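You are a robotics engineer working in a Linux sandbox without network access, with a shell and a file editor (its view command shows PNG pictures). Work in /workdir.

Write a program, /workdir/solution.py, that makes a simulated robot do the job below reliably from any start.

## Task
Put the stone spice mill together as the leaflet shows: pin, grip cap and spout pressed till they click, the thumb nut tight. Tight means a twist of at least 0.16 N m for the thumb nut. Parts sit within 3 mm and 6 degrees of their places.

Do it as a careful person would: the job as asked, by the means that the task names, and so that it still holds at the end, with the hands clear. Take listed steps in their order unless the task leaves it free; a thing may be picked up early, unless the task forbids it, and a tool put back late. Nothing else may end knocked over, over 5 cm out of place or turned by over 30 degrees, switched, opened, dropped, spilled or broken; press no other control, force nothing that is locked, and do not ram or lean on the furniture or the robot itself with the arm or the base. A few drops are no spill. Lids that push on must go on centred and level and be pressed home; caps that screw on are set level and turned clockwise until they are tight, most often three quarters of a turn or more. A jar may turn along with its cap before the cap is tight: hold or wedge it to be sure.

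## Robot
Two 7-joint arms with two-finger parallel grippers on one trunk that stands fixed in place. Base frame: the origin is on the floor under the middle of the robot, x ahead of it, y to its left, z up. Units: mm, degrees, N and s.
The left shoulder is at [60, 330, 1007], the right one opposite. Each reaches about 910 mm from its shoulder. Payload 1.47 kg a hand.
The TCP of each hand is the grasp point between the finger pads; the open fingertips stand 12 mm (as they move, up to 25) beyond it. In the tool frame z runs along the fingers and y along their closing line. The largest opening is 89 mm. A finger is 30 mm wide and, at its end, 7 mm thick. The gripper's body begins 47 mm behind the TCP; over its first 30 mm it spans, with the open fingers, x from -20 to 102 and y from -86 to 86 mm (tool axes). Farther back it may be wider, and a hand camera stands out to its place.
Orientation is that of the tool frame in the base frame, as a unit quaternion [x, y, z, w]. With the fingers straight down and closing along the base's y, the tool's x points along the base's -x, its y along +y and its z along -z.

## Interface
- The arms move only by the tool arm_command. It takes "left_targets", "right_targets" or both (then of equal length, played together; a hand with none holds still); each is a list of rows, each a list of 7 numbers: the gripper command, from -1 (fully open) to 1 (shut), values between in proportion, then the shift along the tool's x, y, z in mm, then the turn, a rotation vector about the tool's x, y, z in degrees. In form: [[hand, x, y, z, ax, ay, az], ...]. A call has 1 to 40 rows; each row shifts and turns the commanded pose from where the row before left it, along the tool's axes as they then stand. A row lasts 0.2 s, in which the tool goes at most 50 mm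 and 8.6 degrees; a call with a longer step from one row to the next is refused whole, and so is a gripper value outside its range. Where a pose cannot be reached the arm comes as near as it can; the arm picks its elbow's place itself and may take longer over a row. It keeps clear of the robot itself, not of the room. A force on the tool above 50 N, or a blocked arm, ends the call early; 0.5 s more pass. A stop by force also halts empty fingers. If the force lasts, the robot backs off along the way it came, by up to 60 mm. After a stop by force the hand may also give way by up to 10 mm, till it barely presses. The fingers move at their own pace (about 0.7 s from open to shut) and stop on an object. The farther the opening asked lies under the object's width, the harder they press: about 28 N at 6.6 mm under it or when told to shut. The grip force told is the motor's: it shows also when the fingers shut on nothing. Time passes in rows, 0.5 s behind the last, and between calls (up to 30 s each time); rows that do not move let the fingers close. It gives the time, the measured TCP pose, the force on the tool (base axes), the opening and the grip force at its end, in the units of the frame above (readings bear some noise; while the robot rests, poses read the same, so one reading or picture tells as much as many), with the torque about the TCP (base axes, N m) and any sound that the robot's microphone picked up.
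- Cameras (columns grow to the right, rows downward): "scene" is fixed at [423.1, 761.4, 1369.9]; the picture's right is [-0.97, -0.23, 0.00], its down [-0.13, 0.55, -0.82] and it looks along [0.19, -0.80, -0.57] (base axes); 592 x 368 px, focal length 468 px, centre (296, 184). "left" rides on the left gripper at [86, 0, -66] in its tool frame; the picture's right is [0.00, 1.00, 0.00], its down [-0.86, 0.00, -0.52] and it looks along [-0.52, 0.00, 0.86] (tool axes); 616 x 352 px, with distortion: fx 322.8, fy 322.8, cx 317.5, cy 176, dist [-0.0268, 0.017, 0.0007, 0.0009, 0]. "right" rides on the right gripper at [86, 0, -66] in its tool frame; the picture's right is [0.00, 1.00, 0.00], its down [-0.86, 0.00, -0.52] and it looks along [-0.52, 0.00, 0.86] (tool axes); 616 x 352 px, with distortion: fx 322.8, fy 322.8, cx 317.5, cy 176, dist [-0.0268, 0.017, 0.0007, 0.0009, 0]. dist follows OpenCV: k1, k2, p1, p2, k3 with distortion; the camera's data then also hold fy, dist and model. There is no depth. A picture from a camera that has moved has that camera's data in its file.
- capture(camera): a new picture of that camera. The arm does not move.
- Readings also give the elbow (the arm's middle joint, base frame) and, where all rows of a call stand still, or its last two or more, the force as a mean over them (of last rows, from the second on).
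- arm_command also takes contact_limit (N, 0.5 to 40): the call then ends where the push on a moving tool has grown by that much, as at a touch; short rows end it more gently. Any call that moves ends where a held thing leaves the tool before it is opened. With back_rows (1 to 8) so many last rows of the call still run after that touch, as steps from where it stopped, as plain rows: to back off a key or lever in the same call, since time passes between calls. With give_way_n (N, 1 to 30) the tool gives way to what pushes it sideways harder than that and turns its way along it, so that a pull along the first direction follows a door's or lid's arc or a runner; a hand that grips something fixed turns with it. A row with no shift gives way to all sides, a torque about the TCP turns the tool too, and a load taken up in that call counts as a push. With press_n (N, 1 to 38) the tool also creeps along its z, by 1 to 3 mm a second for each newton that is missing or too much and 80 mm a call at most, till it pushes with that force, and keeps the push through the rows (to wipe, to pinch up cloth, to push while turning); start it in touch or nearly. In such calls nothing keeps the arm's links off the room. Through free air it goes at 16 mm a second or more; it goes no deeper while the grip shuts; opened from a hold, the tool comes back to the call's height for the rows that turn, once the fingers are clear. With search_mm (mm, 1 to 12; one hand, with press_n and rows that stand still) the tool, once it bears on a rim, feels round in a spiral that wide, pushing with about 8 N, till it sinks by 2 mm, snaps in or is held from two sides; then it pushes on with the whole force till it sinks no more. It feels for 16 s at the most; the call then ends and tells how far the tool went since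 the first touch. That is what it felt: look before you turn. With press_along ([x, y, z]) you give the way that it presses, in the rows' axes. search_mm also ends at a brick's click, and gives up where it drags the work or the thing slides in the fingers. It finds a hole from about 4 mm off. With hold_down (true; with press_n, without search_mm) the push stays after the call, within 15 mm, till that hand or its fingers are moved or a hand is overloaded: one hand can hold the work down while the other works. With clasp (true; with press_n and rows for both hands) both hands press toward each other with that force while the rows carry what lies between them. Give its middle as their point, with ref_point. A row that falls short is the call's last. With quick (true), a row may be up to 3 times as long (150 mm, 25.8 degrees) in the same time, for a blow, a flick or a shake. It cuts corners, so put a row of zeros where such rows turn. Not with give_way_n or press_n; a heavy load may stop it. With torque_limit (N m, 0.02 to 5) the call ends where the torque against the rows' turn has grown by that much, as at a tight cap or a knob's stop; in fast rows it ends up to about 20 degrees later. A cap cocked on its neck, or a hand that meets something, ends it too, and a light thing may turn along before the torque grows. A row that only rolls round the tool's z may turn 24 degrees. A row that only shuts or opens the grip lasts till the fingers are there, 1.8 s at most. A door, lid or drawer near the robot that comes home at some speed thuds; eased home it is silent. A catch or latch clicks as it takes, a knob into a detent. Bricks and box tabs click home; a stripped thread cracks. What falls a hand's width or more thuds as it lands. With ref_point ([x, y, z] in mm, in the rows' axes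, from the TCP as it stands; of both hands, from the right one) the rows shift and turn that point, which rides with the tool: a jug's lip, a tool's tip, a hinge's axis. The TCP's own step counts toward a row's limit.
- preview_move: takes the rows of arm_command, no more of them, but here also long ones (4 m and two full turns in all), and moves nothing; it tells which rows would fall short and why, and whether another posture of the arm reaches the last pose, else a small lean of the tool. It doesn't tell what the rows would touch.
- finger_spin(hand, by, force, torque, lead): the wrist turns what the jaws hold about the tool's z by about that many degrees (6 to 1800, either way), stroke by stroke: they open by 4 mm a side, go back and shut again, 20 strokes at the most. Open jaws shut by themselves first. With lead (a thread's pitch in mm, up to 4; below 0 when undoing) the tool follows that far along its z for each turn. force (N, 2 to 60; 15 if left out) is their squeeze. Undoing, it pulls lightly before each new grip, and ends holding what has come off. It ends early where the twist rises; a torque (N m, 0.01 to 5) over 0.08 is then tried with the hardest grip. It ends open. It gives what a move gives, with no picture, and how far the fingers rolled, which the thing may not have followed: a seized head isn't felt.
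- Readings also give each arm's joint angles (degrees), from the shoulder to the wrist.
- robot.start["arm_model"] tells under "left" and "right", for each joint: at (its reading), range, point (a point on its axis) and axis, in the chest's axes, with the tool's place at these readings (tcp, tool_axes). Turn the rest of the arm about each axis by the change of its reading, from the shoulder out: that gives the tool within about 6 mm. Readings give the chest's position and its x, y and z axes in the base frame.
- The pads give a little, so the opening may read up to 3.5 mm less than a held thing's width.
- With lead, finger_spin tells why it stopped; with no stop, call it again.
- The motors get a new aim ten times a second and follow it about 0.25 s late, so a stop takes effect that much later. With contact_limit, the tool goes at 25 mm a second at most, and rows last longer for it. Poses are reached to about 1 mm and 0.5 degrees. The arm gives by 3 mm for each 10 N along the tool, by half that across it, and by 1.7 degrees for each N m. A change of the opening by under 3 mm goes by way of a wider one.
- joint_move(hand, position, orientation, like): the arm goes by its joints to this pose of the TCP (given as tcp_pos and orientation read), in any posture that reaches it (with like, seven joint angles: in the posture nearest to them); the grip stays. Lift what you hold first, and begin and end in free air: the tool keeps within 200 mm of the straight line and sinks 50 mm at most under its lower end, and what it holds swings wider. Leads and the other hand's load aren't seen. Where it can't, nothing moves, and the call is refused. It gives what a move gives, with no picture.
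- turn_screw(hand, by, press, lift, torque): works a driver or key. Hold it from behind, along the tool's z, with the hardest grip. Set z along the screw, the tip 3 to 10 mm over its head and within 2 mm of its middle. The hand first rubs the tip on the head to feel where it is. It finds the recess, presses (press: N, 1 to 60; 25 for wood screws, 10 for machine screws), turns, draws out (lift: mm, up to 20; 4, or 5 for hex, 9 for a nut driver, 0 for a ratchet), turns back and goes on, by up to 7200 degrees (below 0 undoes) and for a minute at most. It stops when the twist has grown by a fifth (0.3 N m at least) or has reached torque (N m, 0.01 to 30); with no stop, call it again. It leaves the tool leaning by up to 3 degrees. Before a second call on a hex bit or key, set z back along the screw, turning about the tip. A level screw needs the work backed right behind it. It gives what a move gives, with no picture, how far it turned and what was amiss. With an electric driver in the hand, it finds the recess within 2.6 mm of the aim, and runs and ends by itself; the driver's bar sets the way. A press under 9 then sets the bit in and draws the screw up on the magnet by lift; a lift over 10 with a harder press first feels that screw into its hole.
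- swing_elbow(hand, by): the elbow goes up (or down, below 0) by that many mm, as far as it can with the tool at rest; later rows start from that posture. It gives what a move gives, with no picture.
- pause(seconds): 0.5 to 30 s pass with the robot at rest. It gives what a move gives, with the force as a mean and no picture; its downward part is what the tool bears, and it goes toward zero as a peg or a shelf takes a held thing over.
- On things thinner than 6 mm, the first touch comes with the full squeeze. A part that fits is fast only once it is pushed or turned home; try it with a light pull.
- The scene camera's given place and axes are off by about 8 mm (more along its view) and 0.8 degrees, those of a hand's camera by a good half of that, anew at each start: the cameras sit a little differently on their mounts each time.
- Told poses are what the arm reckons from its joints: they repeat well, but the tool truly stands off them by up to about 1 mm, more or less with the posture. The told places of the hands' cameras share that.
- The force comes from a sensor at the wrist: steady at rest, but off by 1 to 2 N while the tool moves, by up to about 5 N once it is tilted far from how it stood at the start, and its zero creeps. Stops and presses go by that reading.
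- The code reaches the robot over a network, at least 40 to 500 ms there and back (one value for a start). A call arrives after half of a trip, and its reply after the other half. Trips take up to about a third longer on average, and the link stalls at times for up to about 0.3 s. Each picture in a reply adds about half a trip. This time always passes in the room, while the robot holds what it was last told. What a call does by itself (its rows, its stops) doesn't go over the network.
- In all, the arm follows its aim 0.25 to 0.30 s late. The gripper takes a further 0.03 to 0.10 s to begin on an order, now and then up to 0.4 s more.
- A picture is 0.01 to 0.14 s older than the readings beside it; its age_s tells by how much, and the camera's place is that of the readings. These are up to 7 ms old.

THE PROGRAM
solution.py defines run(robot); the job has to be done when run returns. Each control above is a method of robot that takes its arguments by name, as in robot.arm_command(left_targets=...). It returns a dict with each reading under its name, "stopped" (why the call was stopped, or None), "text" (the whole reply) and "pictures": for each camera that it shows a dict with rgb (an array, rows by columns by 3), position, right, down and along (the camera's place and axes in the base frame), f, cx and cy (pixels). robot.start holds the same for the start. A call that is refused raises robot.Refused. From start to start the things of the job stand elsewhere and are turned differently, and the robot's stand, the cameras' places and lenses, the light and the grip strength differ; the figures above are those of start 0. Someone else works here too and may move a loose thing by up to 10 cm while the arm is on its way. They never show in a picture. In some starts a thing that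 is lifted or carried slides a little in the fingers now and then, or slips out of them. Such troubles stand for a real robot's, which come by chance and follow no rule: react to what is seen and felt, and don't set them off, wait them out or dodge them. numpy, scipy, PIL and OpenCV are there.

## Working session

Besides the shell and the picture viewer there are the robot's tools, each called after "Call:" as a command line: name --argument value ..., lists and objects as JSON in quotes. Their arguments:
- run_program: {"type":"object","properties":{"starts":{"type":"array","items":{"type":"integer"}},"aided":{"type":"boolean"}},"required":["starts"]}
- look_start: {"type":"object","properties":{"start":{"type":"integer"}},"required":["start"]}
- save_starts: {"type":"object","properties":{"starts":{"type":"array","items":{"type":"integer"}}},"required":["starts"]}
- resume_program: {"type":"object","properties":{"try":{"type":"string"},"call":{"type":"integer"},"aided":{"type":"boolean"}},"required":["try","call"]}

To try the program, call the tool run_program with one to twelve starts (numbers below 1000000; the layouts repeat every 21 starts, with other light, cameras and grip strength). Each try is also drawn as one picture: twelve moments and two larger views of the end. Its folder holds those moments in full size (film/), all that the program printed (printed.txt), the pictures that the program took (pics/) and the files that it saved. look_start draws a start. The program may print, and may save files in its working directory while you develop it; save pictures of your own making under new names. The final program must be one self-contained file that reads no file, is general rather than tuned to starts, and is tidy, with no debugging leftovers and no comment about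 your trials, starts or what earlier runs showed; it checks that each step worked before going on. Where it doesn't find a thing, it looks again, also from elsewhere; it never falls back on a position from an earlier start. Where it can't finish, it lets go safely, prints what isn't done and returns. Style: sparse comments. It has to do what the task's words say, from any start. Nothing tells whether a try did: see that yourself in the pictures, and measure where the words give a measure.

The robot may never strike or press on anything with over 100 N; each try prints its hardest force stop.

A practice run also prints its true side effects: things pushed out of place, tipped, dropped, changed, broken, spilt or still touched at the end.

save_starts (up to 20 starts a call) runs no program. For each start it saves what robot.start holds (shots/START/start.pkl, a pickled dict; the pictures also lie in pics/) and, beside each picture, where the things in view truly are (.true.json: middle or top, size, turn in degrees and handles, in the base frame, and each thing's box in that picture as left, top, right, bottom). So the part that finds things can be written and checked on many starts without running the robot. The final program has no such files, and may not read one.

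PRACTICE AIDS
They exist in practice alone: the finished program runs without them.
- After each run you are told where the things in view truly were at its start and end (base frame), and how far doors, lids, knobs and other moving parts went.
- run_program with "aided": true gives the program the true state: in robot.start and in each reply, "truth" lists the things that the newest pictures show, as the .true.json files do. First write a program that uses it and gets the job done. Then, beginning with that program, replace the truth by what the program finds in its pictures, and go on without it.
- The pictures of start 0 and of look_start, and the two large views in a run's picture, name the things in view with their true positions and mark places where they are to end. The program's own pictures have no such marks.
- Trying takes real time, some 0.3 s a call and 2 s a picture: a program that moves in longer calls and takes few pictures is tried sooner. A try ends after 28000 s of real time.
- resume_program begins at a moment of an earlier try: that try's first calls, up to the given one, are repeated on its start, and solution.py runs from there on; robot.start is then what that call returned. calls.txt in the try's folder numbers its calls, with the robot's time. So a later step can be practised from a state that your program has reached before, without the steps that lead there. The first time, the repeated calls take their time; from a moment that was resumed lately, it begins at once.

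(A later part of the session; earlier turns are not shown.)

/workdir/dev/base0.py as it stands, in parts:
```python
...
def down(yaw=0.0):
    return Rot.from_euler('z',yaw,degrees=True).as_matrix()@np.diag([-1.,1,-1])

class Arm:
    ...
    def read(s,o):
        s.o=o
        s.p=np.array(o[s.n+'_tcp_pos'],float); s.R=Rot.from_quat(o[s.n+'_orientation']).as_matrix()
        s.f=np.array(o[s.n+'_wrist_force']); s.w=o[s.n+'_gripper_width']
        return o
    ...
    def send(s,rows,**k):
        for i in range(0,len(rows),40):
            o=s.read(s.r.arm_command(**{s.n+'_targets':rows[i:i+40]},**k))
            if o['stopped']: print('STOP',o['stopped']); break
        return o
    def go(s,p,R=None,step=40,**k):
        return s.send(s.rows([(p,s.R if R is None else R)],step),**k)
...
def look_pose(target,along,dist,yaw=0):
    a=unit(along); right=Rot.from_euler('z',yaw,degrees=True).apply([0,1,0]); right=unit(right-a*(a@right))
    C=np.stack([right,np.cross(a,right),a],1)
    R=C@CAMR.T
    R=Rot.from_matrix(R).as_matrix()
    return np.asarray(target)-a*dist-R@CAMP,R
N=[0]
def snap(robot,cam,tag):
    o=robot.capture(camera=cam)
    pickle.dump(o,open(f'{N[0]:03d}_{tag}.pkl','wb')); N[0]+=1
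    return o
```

Call:
run_program --starts '[0]' --aided true

```text
start 0: the program ran to its end; ended at 78 s after 54 calls; force stops 0; side effects: none; picture: runs/004_start0/film.png
truly, at the start (base frame, mm): spice mill base middle [702.0, 44.0, 782.0], turned -90.0 degrees; top millstone middle [710.0, 286.0, 778.0], turned -61.0 degrees; brass spacer middle [597.0, 203.0, 738.0], turned -29.0 degrees; drive bar middle [597.0, 285.0, 740.0], turned -95.0 degrees; steel washer middle [720.0, -215.0, 745.0], turned -90.0 degrees; leather washer middle [655.0, -215.0, 745.0], turned -90.0 degrees; mill grip middle [557.0, 272.0, 757.0], turned -90.0 degrees; flour cup middle [866.0, -224.0, 748.0], turned 73.0 degrees; flour sieve middle [691.0, -140.0, 740.0], turned -67.0 degrees; pivot pin middle [790.0, -215.0, 773.0], turned 180.0 degrees; thumb nut middle [559.0, -160.0, 739.0], turned -78.0 degrees; grip cap middle [579.0, -41.0, 739.0], turned -124.0 degrees; flour spout middle [574.0, -238.0, 739.0], turned 33.0 degrees; kulfi stick middle [556.0, 464.0, 798.0], turned -90.0 degrees; parts rest middle [715.0, -215.0, 743.0], turned 180.0 degrees; kulfi stick middle [556.0, 500.0, 798.0], turned -90.0 degrees
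truly, at the end (base frame, mm): spice mill base middle [702.0, 44.0, 782.0], turned -90.0 degrees; top millstone middle [710.0, 286.0, 778.0], turned -61.0 degrees; brass spacer middle [597.0, 203.0, 738.0], turned -29.0 degrees; drive bar middle [597.0, 285.0, 740.0], turned -95.0 degrees; steel washer middle [720.0, -215.0, 745.0], turned -90.0 degrees; mill grip middle [557.0, 272.0, 757.0], turned -90.0 degrees; flour cup middle [866.0, -224.0, 748.0], turned 73.0 degrees; flour sieve middle [691.0, -140.0, 740.0], turned -67.0 degrees; pivot pin middle [790.0, -215.0, 773.0], turned 180.0 degrees; thumb nut middle [559.0, -160.0, 739.0], turned -78.0 degrees; grip cap middle [579.0, -41.0, 739.0], turned -124.0 degrees; flour spout middle [574.0, -238.0, 739.0], turned 33.0 degrees; parts rest middle [715.0, -215.0, 743.0], turned 180.0 degrees; spice mill leaflet middle [928.0, 97.0, 863.0], turned -88.0 degrees; green mould lid middle [665.0, 475.0, 739.0], turned 180.0 degrees
[922.47837388 205.         995.08167723] [ 795.2  209.8 1058.8]
[922.47837388  75.         995.08167723] [ 795.7  207.6 1058.2]
[922.47837388 -50.         995.08167723] [ 795.8  205.7 1057.1]
[886.63588307 205.         925.01808404] [ 796.8  205.8 1053.7]
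[886.63588307  75.         925.01808404] [ 797.1  204.  1051.7]
[886.63588307 -50.         925.01808404] [ 797.1  199.6 1048.8]
[855.5815732  205.         850.25312352] [ 798.9  199.9 1038.9]
[855.5815732   75.         850.25312352] [ 798.3  198.9 1034.2]
[855.5815732  -50.         850.25312352] [ 797.5  191.6 1026.6]
[741.55236611  44.         919.06630724] [736.9 152.2 996.7]
[749.55236611 286.         859.06630724] [735.1 154.8 997.3]
[598.03823856 260.         817.51881327] [597.8 260.5 817.6]
[741.55236611 -75.35952754 860.71905508] [ 638.1 -141.9  997. ]
[ 754.55236611 -215.          829.06630724] [ 639.2 -143.4  995.3]
[ 597.78519627 -200.          798.36228756] [ 596.7 -199.7  799.5]
[ 714.78519627 -140.          798.36228756] [ 675.2 -158.3  910.1]
[602.78519627 -41.         798.36228756] [602.9 -41.3 798.7]
time_s: 76.6
left_tcp_pos: [501.0, 298.8, 1050.8]
left_orientation: [0.001, 1.0, 0.002, -0.002]
left_wrist_force: [0.1, -0.2, -0.2]
left_torque: [0.04, 0.03, 0.0]
left_gripper_width: 88.9
left_grip_force: 0.1
left_joint angles: [6.2, -7.1, -1.9, 110.9, -0.4, 76.4, -175.7]
left_elbow: [75.8, 330.0, 1304.2]
right_tcp_pos: [602.9, -41.3, 798.7]
right_orientation: [0.002, 0.992, 0.001, -0.125]
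right_wrist_force: [1.0, -0.4, 0.5]
right_torque: [0.05, 0.12, -0.01]
right_gripper_width: 88.9
right_grip_force: 0.1
right_joint angles: [169.4, -79.7, -98.7, 64.9, -65.3, 95.1, -126.4]
right_elbow: [354.0, -331.9, 1052.0]
right joints allow a turn about the tool's z of: [310.0, -50.0]
chest position: [0.1, 0.1, 1007.0]
chest axes: [[1.0, 0.0001, 0.0], [-0.0001, 1.0, 0.0], [0.0, 0.0, 1.0]]
dict_keys(['stopped', 'text', 'time_s', 'left_tcp_pos', 'left_orientation', 'left_wrist_force', 'left_torque', 'left_gripper_width', 'left_grip_force', 'left_joint angles', 'left_elbow', 'right_tcp_pos', 'right_orientation', 'right_wrist_force', 'right_torque', 'right_gripper_width', 'right_grip_force', 'right_joint angles', 'right_elbow', "right joints allow a turn about the tool's z of", 'chest position', 'chest axes', 'truth', 'pictures'])
```

```bash
cd /workdir/dev; ls ../runs/004_start0 ../runs/004_start0/pics | head -60; head -20 ../runs/004_start0/calls.txt | cut -c1-250; cat base0.py > ../solution.py; cat >> ../solution.py <<'E'
def run(robot):
    L=Arm(robot,'left'); R=Arm(robot,'right')
    R.go([400,-300,1050])
    L.go([500,230,1050],down(90)); print(L.o['left_joint angles'])
    L.go([550,230,1050],down(180)); print(L.o['left_joint angles'])
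    for (x,z,al,d) in [(950,925,[.85,0,-.53],160),(905,852,[.8,0,-.6],160),(860,778,[.62,0,-.78],160)]:
        for y in (215,90,-35):
            p,Q=look_pose([x,y,z],al,d,180)
            if L.p[0]<600: L.go(p+[-100,0,30],Q)
            L.go(p,Q); print(p,L.p,L.o['left_joint angles'])
            snap(robot,'left','leaf')
    L.go(L.p+[-60,0,100])
    for t,al,d in [([702,79,820],[0,0,-1],200),([702,20,800],[0.2,-0.2,-1],200),([710,286,760],[0,0,-1],200),([580,260,740],[0.,0,-1],170)]:
        p,Q=look_pose(t,al,d,180)
        L.go([L.p[0],L.p[1],1000]); L.go([p[0],p[1],1000],Q); L.go(p,Q); print(p,L.p); snap(robot,'left','part')
    L.go([500,300,1050])
    R.go([500,-230,1050],down(-90)); print(R.o['right_joint angles'])
    R.go([550,-230,1050],down(180)); print(R.o['right_joint angles'])
    for t,al,d in [([702,-10,790],[0,0.7,-1],170),([715,-215,750],[0,0,-1],170),([574,-200,740],[0.,0,-1],150),([691,-140,740],[0.,0,-1],150),([579,-41,740],[0.,0,-1],150),([866,-224,740],[0.5,0,-1],170)]:
        p,Q=look_pose(t,al,d,180)
        R.go([R.p[0],R.p[1],950]); R.go([p[0],p[1],950],Q); R.go(p,Q); print(p,R.p); snap(robot,'right','part')
E
```

```text
../runs/004_start0:
000_leaf.pkl
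001_leaf.pkl
002_leaf.pkl
003_leaf.pkl
004_leaf.pkl
005_leaf.pkl
006_leaf.pkl
007_leaf.pkl
008_leaf.pkl
009_part.pkl
010_part.pkl
011_part.pkl
012_part.pkl
013_part.pkl
014_part.pkl
015_part.pkl
016_part.pkl
calls.txt
film
film.png
pics
printed.txt
solution.py

../runs/004_start0/pics:
000_left.json
000_left.png
000_right.json
000_right.png
000_scene.json
000_scene.png
005_left.json
005_left.png
007_left.json
007_left.png
009_left.json
009_left.png
012_left.json
012_left.png
014_left.json
014_left.png
016_left.json
016_left.png
019_left.json
019_left.png
021_left.json
021_left.png
023_left.json
023_left.png
030_left.json
030_left.png
034_left.json
034_left.png
040_left.json
040_left.png
046_right.json
046_right.png
051_right.json
051_right.png
1 1.6 s arm_command
2 5.0 s arm_command
3 6.2 s arm_command
4 6.8 s capture
5 8.5 s arm_command
6 9.0 s capture
7 10.6 s arm_command
8 11.2 s capture
9 12.7 s arm_command
10 13.2 s capture
11 14.7 s arm_command
12 15.2 s capture
13 16.6 s arm_command
14 17.2 s capture
15 18.7 s arm_command
16 19.2 s capture
17 20.7 s arm_command
18 21.1 s capture
19 22.7 s arm_command
20 23.4 s capture
```

Call:
run_program --starts '[0]' --aided true

```text
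start 0: the program ran to its end; ended at 121 s after 66 calls; force stops 3, the hardest at 67 N; side effects: none; picture: runs/005_start0/film.png
truly, at the start (base frame, mm): spice mill base middle [702.0, 44.0, 782.0], turned -90.0 degrees; top millstone middle [710.0, 286.0, 778.0], turned -61.0 degrees; brass spacer middle [597.0, 203.0, 738.0], turned -29.0 degrees; drive bar middle [597.0, 285.0, 740.0], turned -95.0 degrees; steel washer middle [720.0, -215.0, 745.0], turned -90.0 degrees; leather washer middle [655.0, -215.0, 745.0], turned -90.0 degrees; mill grip middle [557.0, 272.0, 757.0], turned -90.0 degrees; flour cup middle [866.0, -224.0, 748.0], turned 73.0 degrees; flour sieve middle [691.0, -140.0, 740.0], turned -67.0 degrees; pivot pin middle [790.0, -215.0, 773.0], turned 180.0 degrees; thumb nut middle [559.0, -160.0, 739.0], turned -78.0 degrees; grip cap middle [579.0, -41.0, 739.0], turned -124.0 degrees; flour spout middle [574.0, -238.0, 739.0], turned 33.0 degrees; kulfi stick middle [556.0, 464.0, 798.0], turned -90.0 degrees; parts rest middle [715.0, -215.0, 743.0], turned 180.0 degrees; kulfi stick middle [556.0, 500.0, 798.0], turned -90.0 degrees
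truly, at the end (base frame, mm): spice mill base middle [702.0, 44.0, 782.0], turned -90.0 degrees; top millstone middle [710.0, 286.0, 778.0], turned -61.0 degrees; brass spacer middle [597.0, 203.0, 738.0], turned -29.0 degrees; drive bar middle [597.0, 285.0, 740.0], turned -95.0 degrees; steel washer middle [720.0, -215.0, 745.0], turned -90.0 degrees; leather washer middle [655.0, -215.0, 745.0], turned -90.0 degrees; mill grip middle [557.0, 272.0, 757.0], turned -90.0 degrees; flour cup middle [866.0, -224.0, 748.0], turned 73.0 degrees; flour sieve middle [691.0, -140.0, 740.0], turned -67.0 degrees; pivot pin middle [790.0, -215.0, 773.0], turned 180.0 degrees; flour spout middle [574.0, -238.0, 739.0], turned 33.0 degrees; parts rest middle [715.0, -215.0, 743.0], turned 180.0 degrees; spice mill leaflet middle [928.0, 97.0, 863.0], turned -88.0 degrees; stick holder middle [554.0, 575.0, 744.0], turned -90.0 degrees
-10.0, 98.5, 0.7, 77.4, 10.9]
[878.95156466 215.         922.68955606] [879.8 214.6 923.5] [42.7, 94.9, -79.4, 74.7, 17.9, -34.2, 70.5]
[878.95156466  90.         922.68955606] [878.7  90.7 922.4] [50.0, 100.5, -86.7, 64.7, 30.4, -16.8, 66.6]
[878.95156466 -35.         922.68955606] [878.  -36.1 923.8] [41.4, 104.2, -113.2, 32.9, 31.6, 11.4, 85.4]
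STOP stopped in row 4 (left hand): the arm was blocked; the commanded pose is now the measured one
[834.01553454 215.         855.79789145] [865.3  36.2 915.2] [53.5, 103.7, -91.1, 61.5, 37.2, -10.0, 65.3]
STOP stopped in row 3 (left hand): the arm was blocked; the commanded pose is now the measured one
[834.01553454  90.         855.79789145] [857.   44.1 913.1] [55.8, 100.7, -85.2, 66.4, 35.0, -14.0, 62.2]
STOP stopped in row 3 (left hand): the arm was blocked; the commanded pose is now the measured one
[834.01553454 -35.         855.79789145] [854.7  31.6 912.5] [56.5, 102.7, -88.3, 65.1, 37.3, -10.8, 63.6]
STOP stopped in row 6 (left hand): the force on the tool passed its limit at 58 N (the readings are from after the stop); the commanded pose is now the measured one
[792.28382533 215.         799.62725141] [807.2 166.9 851.4] [52.2, 69.9, -55.0, 96.0, -1.4, -28.1, 58.9]
STOP stopped in row 3 (left hand): the force on the tool passed its limit at 67 N (the readings are from after the stop); the commanded pose is now the measured one
[792.28382533  90.         799.62725141] [813.9 113.  861.7] [53.8, 73.4, -55.5, 90.6, 3.3, -29.5, 55.3]
STOP stopped in row 4 (left hand): the force on the tool passed its limit at 50 N (the readings are from after the stop); the commanded pose is now the measured one
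[792.28382533 -35.         799.62725141] [813.2  70.6 860. ] [56.7, 74.4, -55.4, 86.4, 7.0, -22.6, 52.8]
[662.44763389  79.         919.06630724] [663.8  79.  918.7]
[644.15039439  39.06531972 887.56974141] [644.5  40.2 888.1]
[670.44763389 286.         859.06630724] [671.1 287.7 859.1]
[540.44763389 260.         809.06630724] [540.7 261.  809.5]
[59.7, -7.5, -44.0, 109.0, -5.5, 76.5, -72.5]
[52.5, 5.5, -43.1, 98.5, 3.8, 77.7, 8.9]
[662.44763389 -49.60692646 846.58132352] [663.  -49.2 846.3]
[ 675.44763389 -215.          819.06630724] [ 675.9 -214.7  819.9]
[ 534.44763389 -200.          789.06630724] [ 535.3 -199.9  790. ]
[ 651.44763389 -140.          789.06630724] [ 652.6 -139.5  789.4]
[539.44763389 -41.         789.06630724] [539.5 -41.  789.7]
[ 799.73589669 -224.          784.08642731] [ 799.8 -224.   784.8]
```

```bash
cd /workdir/dev; cat > mont.py <<'E'
import sys,pickle,glob,numpy as np,cv2
def load(f):
    if f.endswith('.pkl'):
        o=pickle.load(open(f,'rb')); P=o['pictures'] if 'pictures' in o else {'a':o}
        return list(P.values())[0]['rgb'][...,::-1]
    return cv2.imread(f)
cols=int(sys.argv[1]); sc=float(sys.argv[2])
ims=[cv2.resize(load(f),None,fx=sc,fy=sc,interpolation=cv2.INTER_CUBIC) for f in sys.argv[3:]]
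h=max(i.shape[0] for i in ims); w=max(i.shape[1] for i in ims)
ims=[cv2.copyMakeBorder(i,0,h-i.shape[0],0,w-i.shape[1],0) for i in ims]
while len(ims)%cols: ims.append(ims[0]*0)
cv2.imwrite('/tmp/m.png',np.vstack([np.hstack(ims[i:i+cols]) for i in range(0,len(ims),cols)]))
E
python3 mont.py 3 1 ../runs/005_start0/00[0-8]*.pkl
```

```text
(no output)
```

View /tmp/m.png

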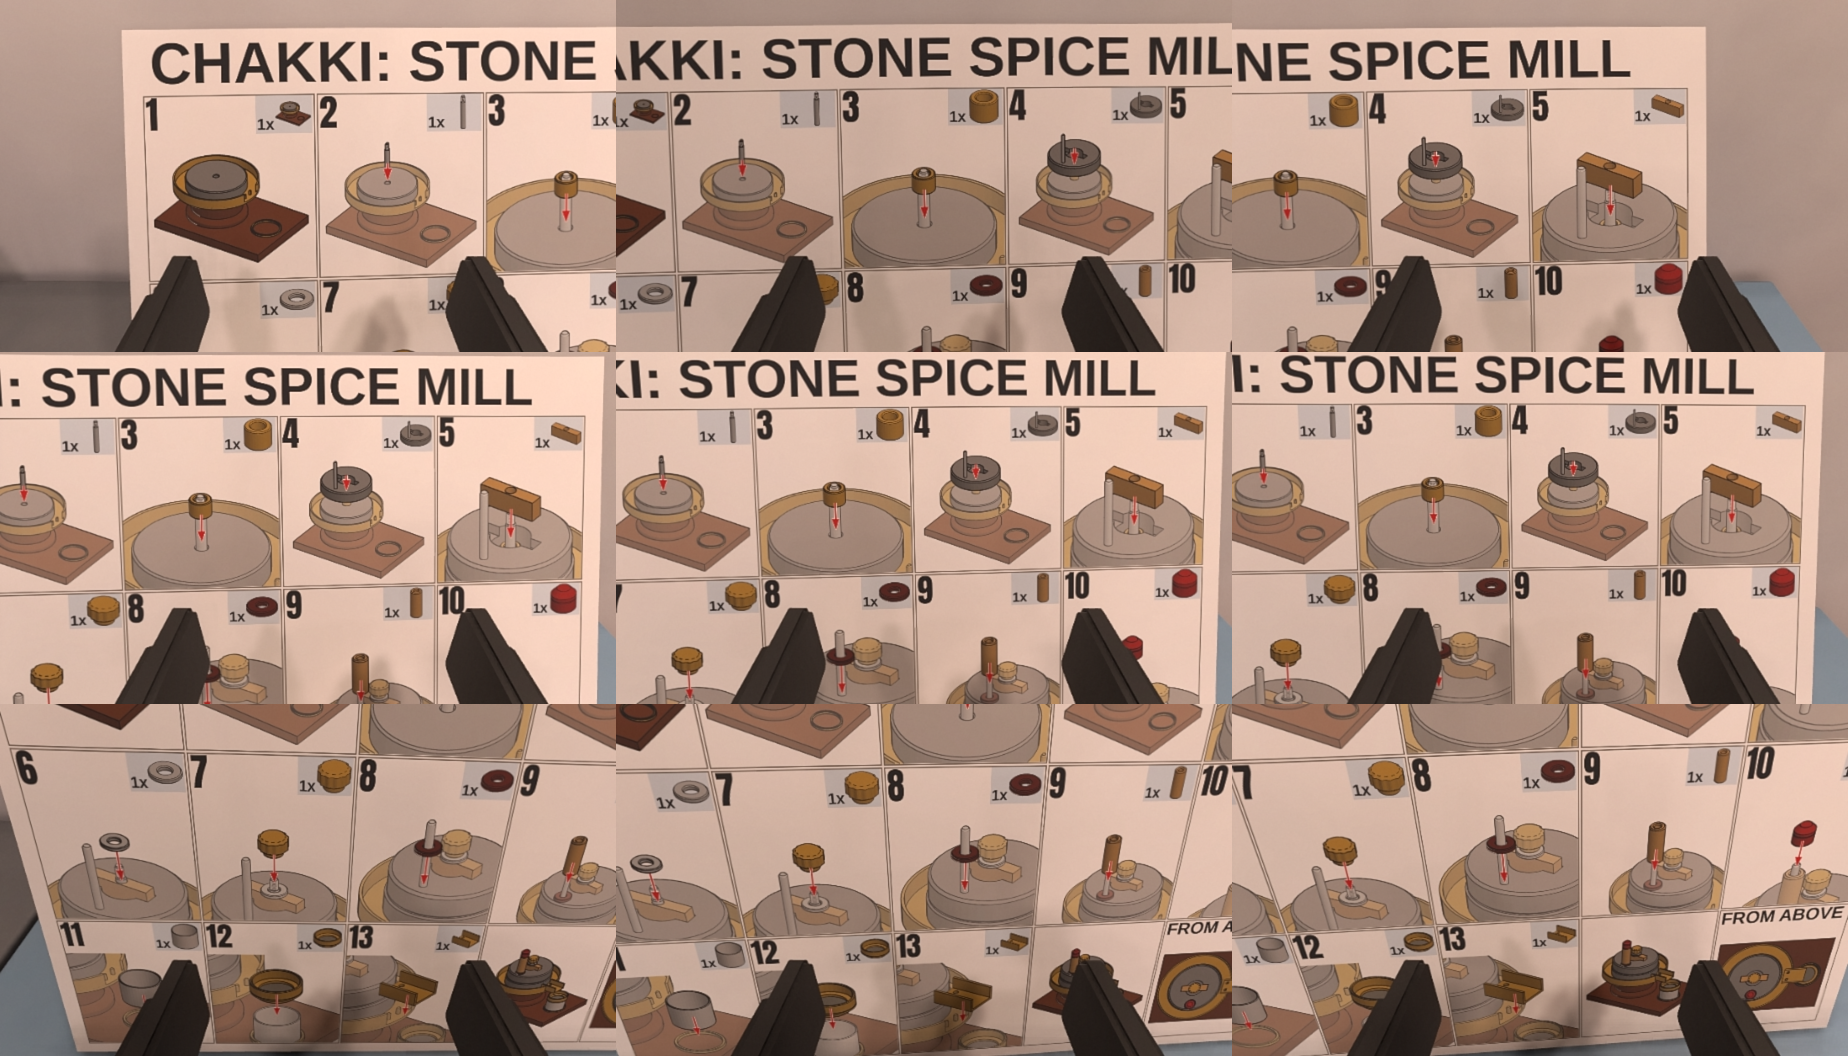

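```bash
cd /workdir/dev; python3 mont.py 3 1 ../runs/005_start0/009*.pkl ../runs/005_start0/01*.pkl; cat ../runs/005_start0/printed.txt | head -5
```

```text
[23.8, -5.7, -10.4, 109.4, -1.2, 76.3, -76.2]
[21.1, 4.1, -10.0, 98.5, 0.7, 77.4, 10.9]
[878.95156466 215.         922.68955606] [879.8 214.6 923.5] [42.7, 94.9, -79.4, 74.7, 17.9, -34.2, 70.5]
[878.95156466  90.         922.68955606] [878.7  90.7 922.4] [50.0, 100.5, -86.7, 64.7, 30.4, -16.8, 66.6]
[878.95156466 -35.         922.68955606] [878.  -36.1 923.8] [41.4, 104.2, -113.2, 32.9, 31.6, 11.4, 85.4]
```

View /tmp/m.png

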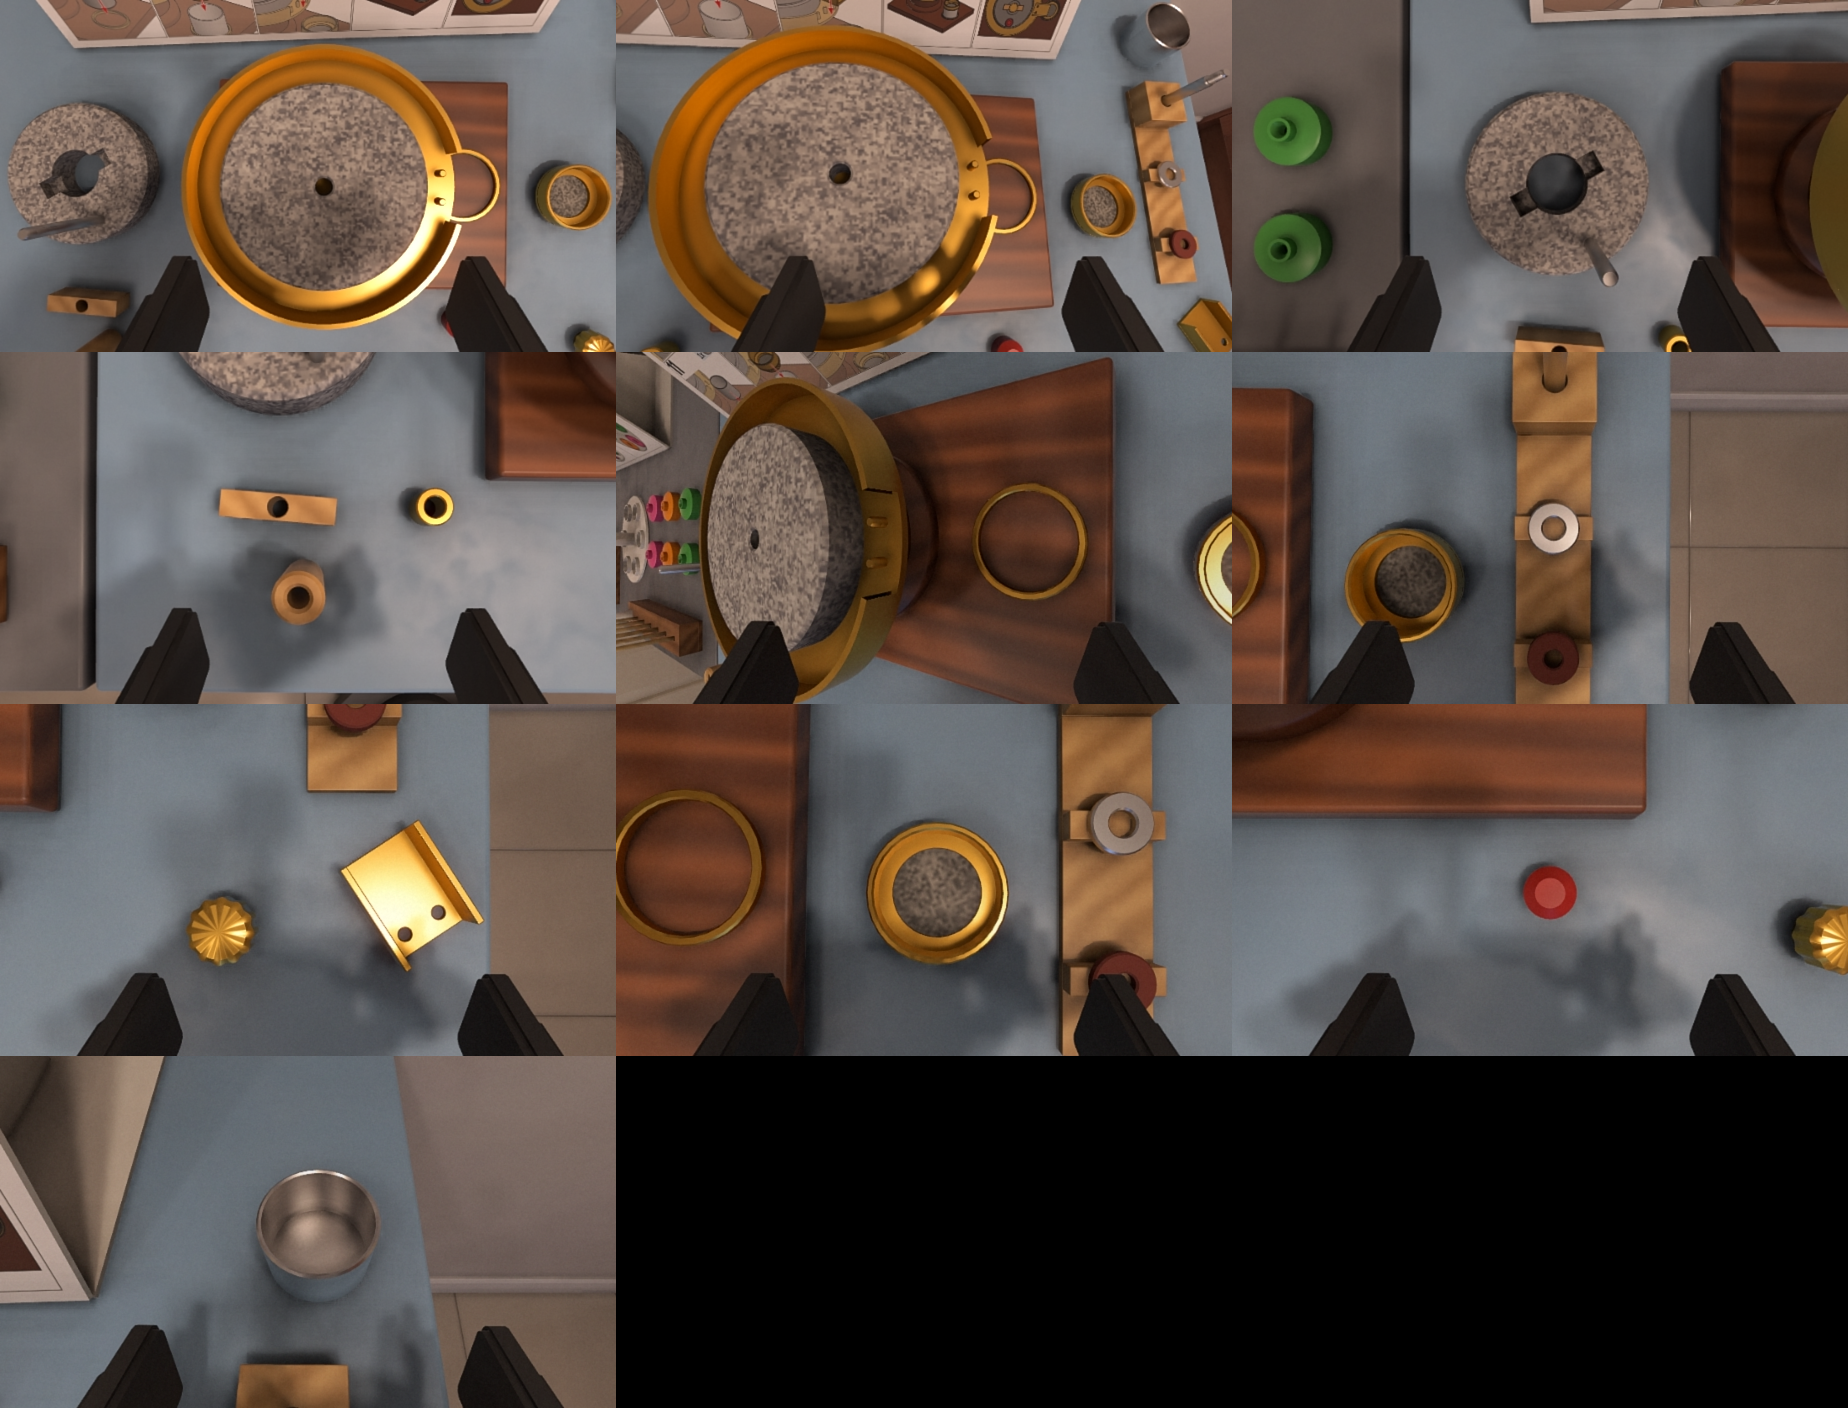

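```bash
cd /workdir/dev; cat > k1.py <<'E'
import pickle,glob,numpy as np
from scipy.spatial.transform import Rotation as Rot
np.set_printoptions(precision=1,suppress=True,linewidth=160)
st=pickle.load(open('../shots/0/start.pkl','rb'))
def fk(m,q):
    R=np.eye(3);t=np.zeros(3);P=[];A=[]
    for p,a,d in zip(m['point'],m['axis'],np.radians(np.array(q)-m['at'])):
        p=np.array(p);a=np.array(a)/np.linalg.norm(a)
        P.append(R@p+t);A.append(R@a)
        r=Rot.from_rotvec(a*d).as_matrix()
        t=R@(p-r@p)+t;R=R@r
    return np.array(P),np.array(A),R@m['tcp']+t,R@np.array(m['tool_axes']).T
for n in ('left','right'):
  for s in (0,5):
    st=pickle.load(open(f'../shots/{s}/start.pkl','rb'))
    P,A,t,R=fk(st['arm_model'][n],np.zeros(7)); print(n,np.hstack([P,A]),t,R,sep='\n') if s==0 else print(t)
st=pickle.load(open('../shots/0/start.pkl','rb'))
for f in sorted(glob.glob('../runs/005*/*.pkl')):
    o=pickle.load(open(f,'rb')); n=list(o['pictures'])[0]
    P,A,t,R=fk(st['arm_model'][n],o[n+'_joint angles'])
    print(f[-12:],n,o[n+'_joint angles'],t+[0,0,1007]-o[n+'_tcp_pos'],P[3]+[0,0,1007],P[4]+[0,0,1007],P[6]+[0,0,1007])
E
python3 k1.py
```

```text
left
[[ 60.  330.    0.    0.    0.   -1. ]
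 [ 60.  330.    0.    0.    1.    0. ]
 [ 60.  330.  293.   -0.    0.   -1. ]
 [112.5 330.  293.    0.    1.    0. ]
 [ 35.  330.  635.5  -0.    0.   -1. ]
 [ 35.  330.  635.5  -0.    1.    0. ]
 [-41.  330.  732.5  -0.    0.   -1. ]]
[-41.  330.  882.3]
[[-1. -0.  0.]
 [ 0. -1. -0.]
 [ 0. -0.  1.]]
[-41.1 330.  882.2]
right
[[  60.  -330.     0.     0.     0.     1. ]
 [  60.  -330.     0.     0.     1.     0. ]
 [  60.  -330.   293.     0.     0.     1. ]
 [ 112.5 -329.9  293.    -0.     1.     0. ]
 [  35.  -330.   635.4   -0.    -0.     1. ]
 [  35.  -330.   635.4   -0.     1.     0. ]
 [ -41.1 -330.   732.4    0.     0.     1. ]]
[ -41.1 -330.1  882.2]
[[-1.  0.  0.]
 [-0. -1.  0.]
 [ 0.  0.  1.]]
[ -41.  -330.1  882.3]Traceback (most recent call last):
  File "/workdir/dev/k1.py", line 20, in <module>
    P,A,t,R=fk(st['arm_model'][n],o[n+'_joint angles'])
                                  ~^^^^^^^^^^^^^^^^^^^
KeyError: 'left_joint angles'
```

View /workdir/runs/005_start0/film.png

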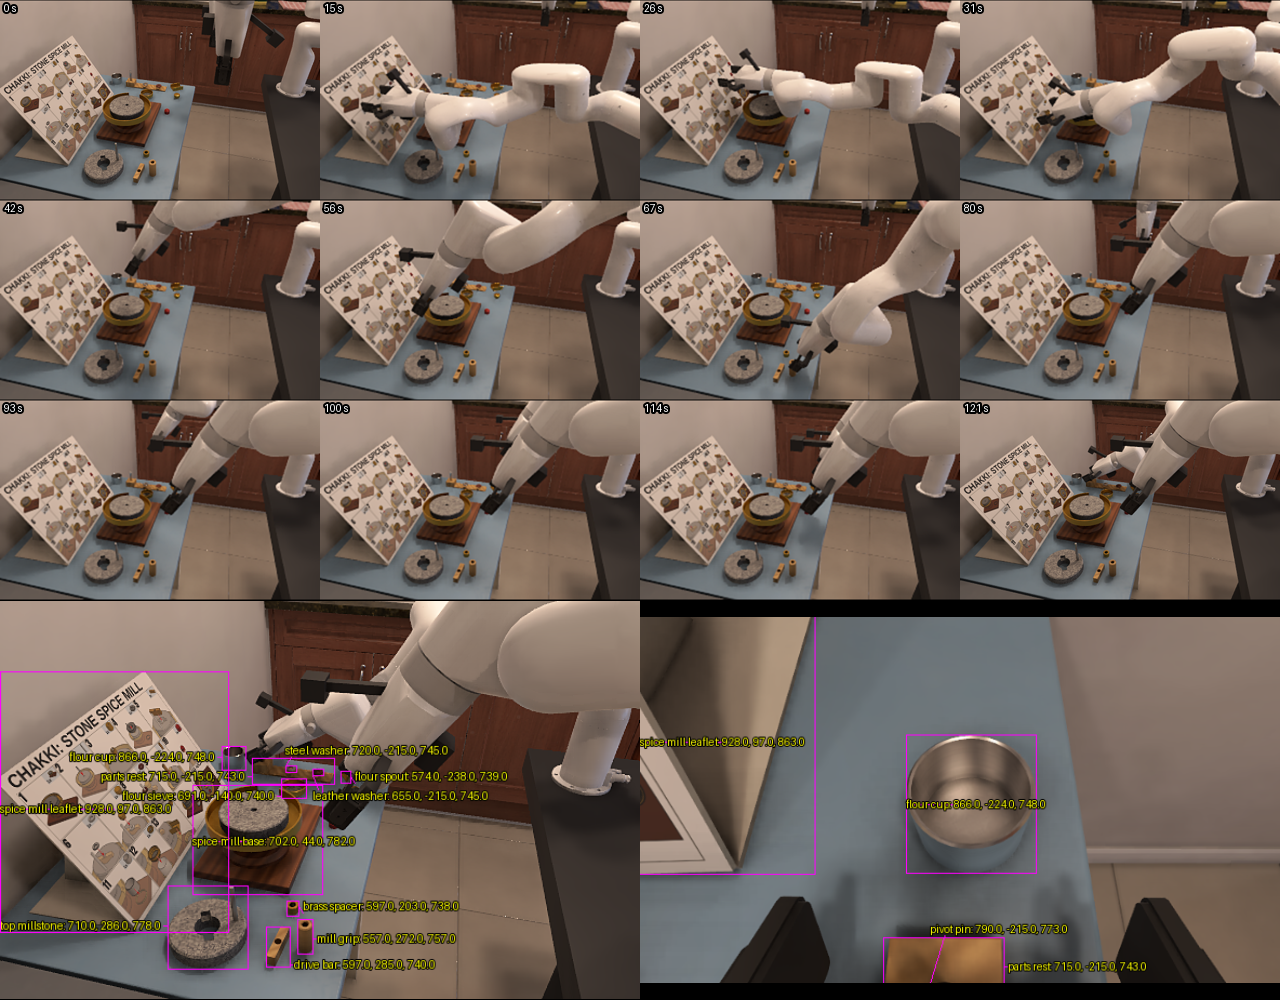

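```bash
cd /workdir/dev; python3 - <<'E'
import pickle
o=pickle.load(open('../runs/005_start0/010_part.pkl','rb')); print(o.keys(), o['text']); print(o['truth'][:2] if isinstance(o['truth'],list) else o['truth'])
E
cat base0.py > ../solution.py; cat >> ../solution.py <<'E'
def snap2(robot,A,cam,tag):
    o=robot.capture(camera=cam); o['last']=A.o
    pickle.dump(o,open(f'{N[0]:03d}_{tag}.pkl','wb')); N[0]+=1
def run(robot):
    L=Arm(robot,'left'); R=Arm(robot,'right')
    R.go([400,-300,1050]); R.go([400,-300,1050],down(-90)); R.go([420,-300,1050],down(180))
    L.go([400,200,1000])
    p,Q=look_pose([400,200,1080],[0,1,-.05],330,270); print(p,Q)
    R.go(p,Q); print(R.p,R.o['right_joint angles'])
    for yaw in (0,90):
        L.go([400,200,1000],down(yaw))
        for g in (-1,0.5,1):
            L.g=g; L.send([[g,0,0,0,0,0,0]]*5); R.read(L.o); print(L.w,L.o['left_grip_force']); snap2(robot,L,'right','grip'); snap2(robot,L,'left','self')
    p,Q=look_pose([400,200,1000],[0,1,-.05],190,270)
    R.go(p,Q)
    for yaw in (90,0):
        L.read(R.o); L.go([400,200,1000],down(yaw))
        for g in (-1,0.5,1):
            L.g=g; L.send([[g,0,0,0,0,0,0]]*5); R.read(L.o); print(L.w); snap2(robot,L,'right','gripnear')
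    L.go([400,350,1050]); R.read(L.o)
    R.go([420,-200,1000]); R.go([420,-200,1000],look_pose([0,0,0],[1,0,-1],1,180)[1])
    for t,al,d,yaw in [([574,-238,740],[1,0,-.8],150,180),([559,-160,740],[1,0,-.8],150,180),([579,-41,740],[1,0,-.8],150,180),([691,-140,745],[1,0,-.8],150,180),([790,-215,770],[1,0,-.8],150,180)]:
        p,Q=look_pose(t,al,d,yaw)
        R.go([R.p[0],R.p[1],900]); R.go([p[0],p[1],900],Q); R.go(p,Q); print(p,R.p,R.o['right_joint angles']); snap2(robot,R,'right','part')
    R.go([R.p[0],R.p[1],950])
    for t,al,d,yaw in [([879,-60,790],[.7,0,-.7],150,180),([859,0,775],[.5,0,-.85],150,180),([859,-90,775],[.6,0,-.8],150,180)]:
        p,Q=look_pose(t,al,d,yaw)
        p=p+[0,0,40]
        R.go([R.p[0],R.p[1],950]); R.go([p[0],p[1],950],Q); R.go(p,Q,contact_limit=10); print(p,R.p,R.o['right_joint angles']); snap2(robot,R,'right','leaf')
E
```

```text
dict_keys(['stopped', 'text', 'taken', 'truth', 'pictures']) taken
[{'name': 'spice mill base', 'centre': [702.0, 44.0, 782.0], 'size': [250.0, 180.0, 104.0], 'yaw': -90.0, 'tilt': 0, 'foot_top_z': [730.0, 834.0]}, {'name': 'top millstone', 'centre': [710.0, 286.0, 778.0], 'size': [120.0, 120.0, 97.0], 'yaw': -61.0, 'tilt': 0, 'foot_top_z': [730.0, 827.0]}]
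```

Call:
run_program --starts '[0]'

```text
start 0: the program ran to its end; ended at 145 s after 76 calls; force stops 1, the hardest at 50 N; side effects: pressed on mill table with the arm or base; picture: runs/006_start0/film.png
truly, at the start (base frame, mm): spice mill base middle [702.0, 44.0, 782.0], turned -90.0 degrees; top millstone middle [710.0, 286.0, 778.0], turned -61.0 degrees; brass spacer middle [597.0, 203.0, 738.0], turned -29.0 degrees; drive bar middle [597.0, 285.0, 740.0], turned -95.0 degrees; steel washer middle [720.0, -215.0, 745.0], turned -90.0 degrees; leather washer middle [655.0, -215.0, 745.0], turned -90.0 degrees; mill grip middle [557.0, 272.0, 757.0], turned -90.0 degrees; flour cup middle [866.0, -224.0, 748.0], turned 73.0 degrees; flour sieve middle [691.0, -140.0, 740.0], turned -67.0 degrees; pivot pin middle [790.0, -215.0, 773.0], turned 180.0 degrees; thumb nut middle [559.0, -160.0, 739.0], turned -78.0 degrees; grip cap middle [579.0, -41.0, 739.0], turned -124.0 degrees; flour spout middle [574.0, -238.0, 739.0], turned 33.0 degrees; kulfi stick middle [556.0, 464.0, 798.0], turned -90.0 degrees; parts rest middle [715.0, -215.0, 743.0], turned 180.0 degrees; kulfi stick middle [556.0, 500.0, 798.0], turned -90.0 degrees
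truly, at the end (base frame, mm): spice mill base middle [702.0, 44.0, 782.0], turned -90.0 degrees; top millstone middle [710.0, 286.0, 778.0], turned -61.0 degrees; brass spacer middle [597.0, 203.0, 738.0], turned -29.0 degrees; drive bar middle [597.0, 285.0, 740.0], turned -95.0 degrees; leather washer middle [655.0, -215.0, 745.0], turned -90.0 degrees; mill grip middle [557.0, 272.0, 757.0], turned -90.0 degrees; flour cup middle [866.0, -224.0, 748.0], turned 73.0 degrees; flour sieve middle [691.0, -140.0, 740.0], turned -67.0 degrees; thumb nut middle [559.0, -160.0, 739.0], turned -78.0 degrees; grip cap middle [579.0, -41.0, 739.0], turned -124.0 degrees; flour spout middle [574.0, -238.0, 739.0], turned 33.0 degrees; parts rest middle [715.0, -215.0, 743.0], turned 180.0 degrees; spice mill leaflet middle [928.0, 97.0, 863.0], turned -88.0 degrees; kulfi stick middle [556.0, 464.0, 798.0], turned -90.0 degrees; kulfi stick middle [556.0, 500.0, 798.0], turned -90.0 degrees; kulfi stick middle [556.0, 536.0, 798.0], turned -90.0 degrees
[ 400.          -30.75566102 1051.93600734] [[ 0.          1.          0.        ]
 [-0.47308881  0.          0.88101474]
 [ 0.88101474  0.          0.47308881]]
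[ 400.9  -30.8 1051.6] [105.7, -115.6, -95.8, 151.8, 18.1, 15.4, -120.3]
88.9 0.1
22.4 0.1
0.0 22.4
88.9 0.0
21.7 0.0
0.0 22.4
88.9
22.8
0.0
88.9
22.8
0.0
[ 510.97748385 -238.          739.7662701 ] [ 510.9 -238.7  745.8] [71.5, 87.8, -33.2, 140.1, 46.5, -80.7, 56.9]
[ 495.97748385 -160.          739.7662701 ] [ 496.6 -160.7  746.3] [87.3, 85.1, -31.8, 136.9, 58.6, -66.6, 49.2]
[515.97748385 -41.         739.7662701 ] [516.6 -39.8 746.5] [98.7, 87.1, -37.7, 116.9, 76.5, -47.1, 26.8]
STOP stopped in row 4 (right hand): the force on the tool passed its limit at 50 N (the readings are from after the stop); the commanded pose is now the measured one
[ 627.97748385 -140.          744.7662701 ] [ 628.3 -141.3  773.5] [73.5, 82.1, -42.8, 120.4, 43.7, -57.3, 41.5]
STOP stopped in row 4 (right hand): the arm was blocked (hand on something outside); the commanded pose is now the measured one
[ 726.97748385 -215.          769.7662701 ] [ 722.4 -216.9  815.6] [55.0, 79.5, -49.0, 111.2, 25.2, -58.9, 44.5]
[816.33713513 -60.         836.72737228] [816.5 -59.8 836.7] [59.4, 86.9, -59.7, 79.2, 31.1, -21.7, 42.9]
[8.00030857e+02 4.21972171e-15 8.37238083e+02] [8.002e+02 2.000e-01 8.382e+02] [59.6, 74.0, -51.3, 77.2, 15.6, -4.6, 44.4]
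[797.91832277 -90.         830.52162612] [798.6 -89.4 830.3] [55.6, 72.5, -48.0, 89.6, 18.8, -23.8, 38.3]
```

```bash
cd /workdir/dev; D=../runs/006_start0; python3 mont.py 3 1 $D/000* $D/004* $D/006* $D/012* $D/013* $D/014* $D/015* $D/017* $D/003*; cp /tmp/m.png /tmp/m1.png;  python3 mont.py 3 1 $D/018* $D/019* $D/02*.pkl $D/005*
```

```text
(no output)
```

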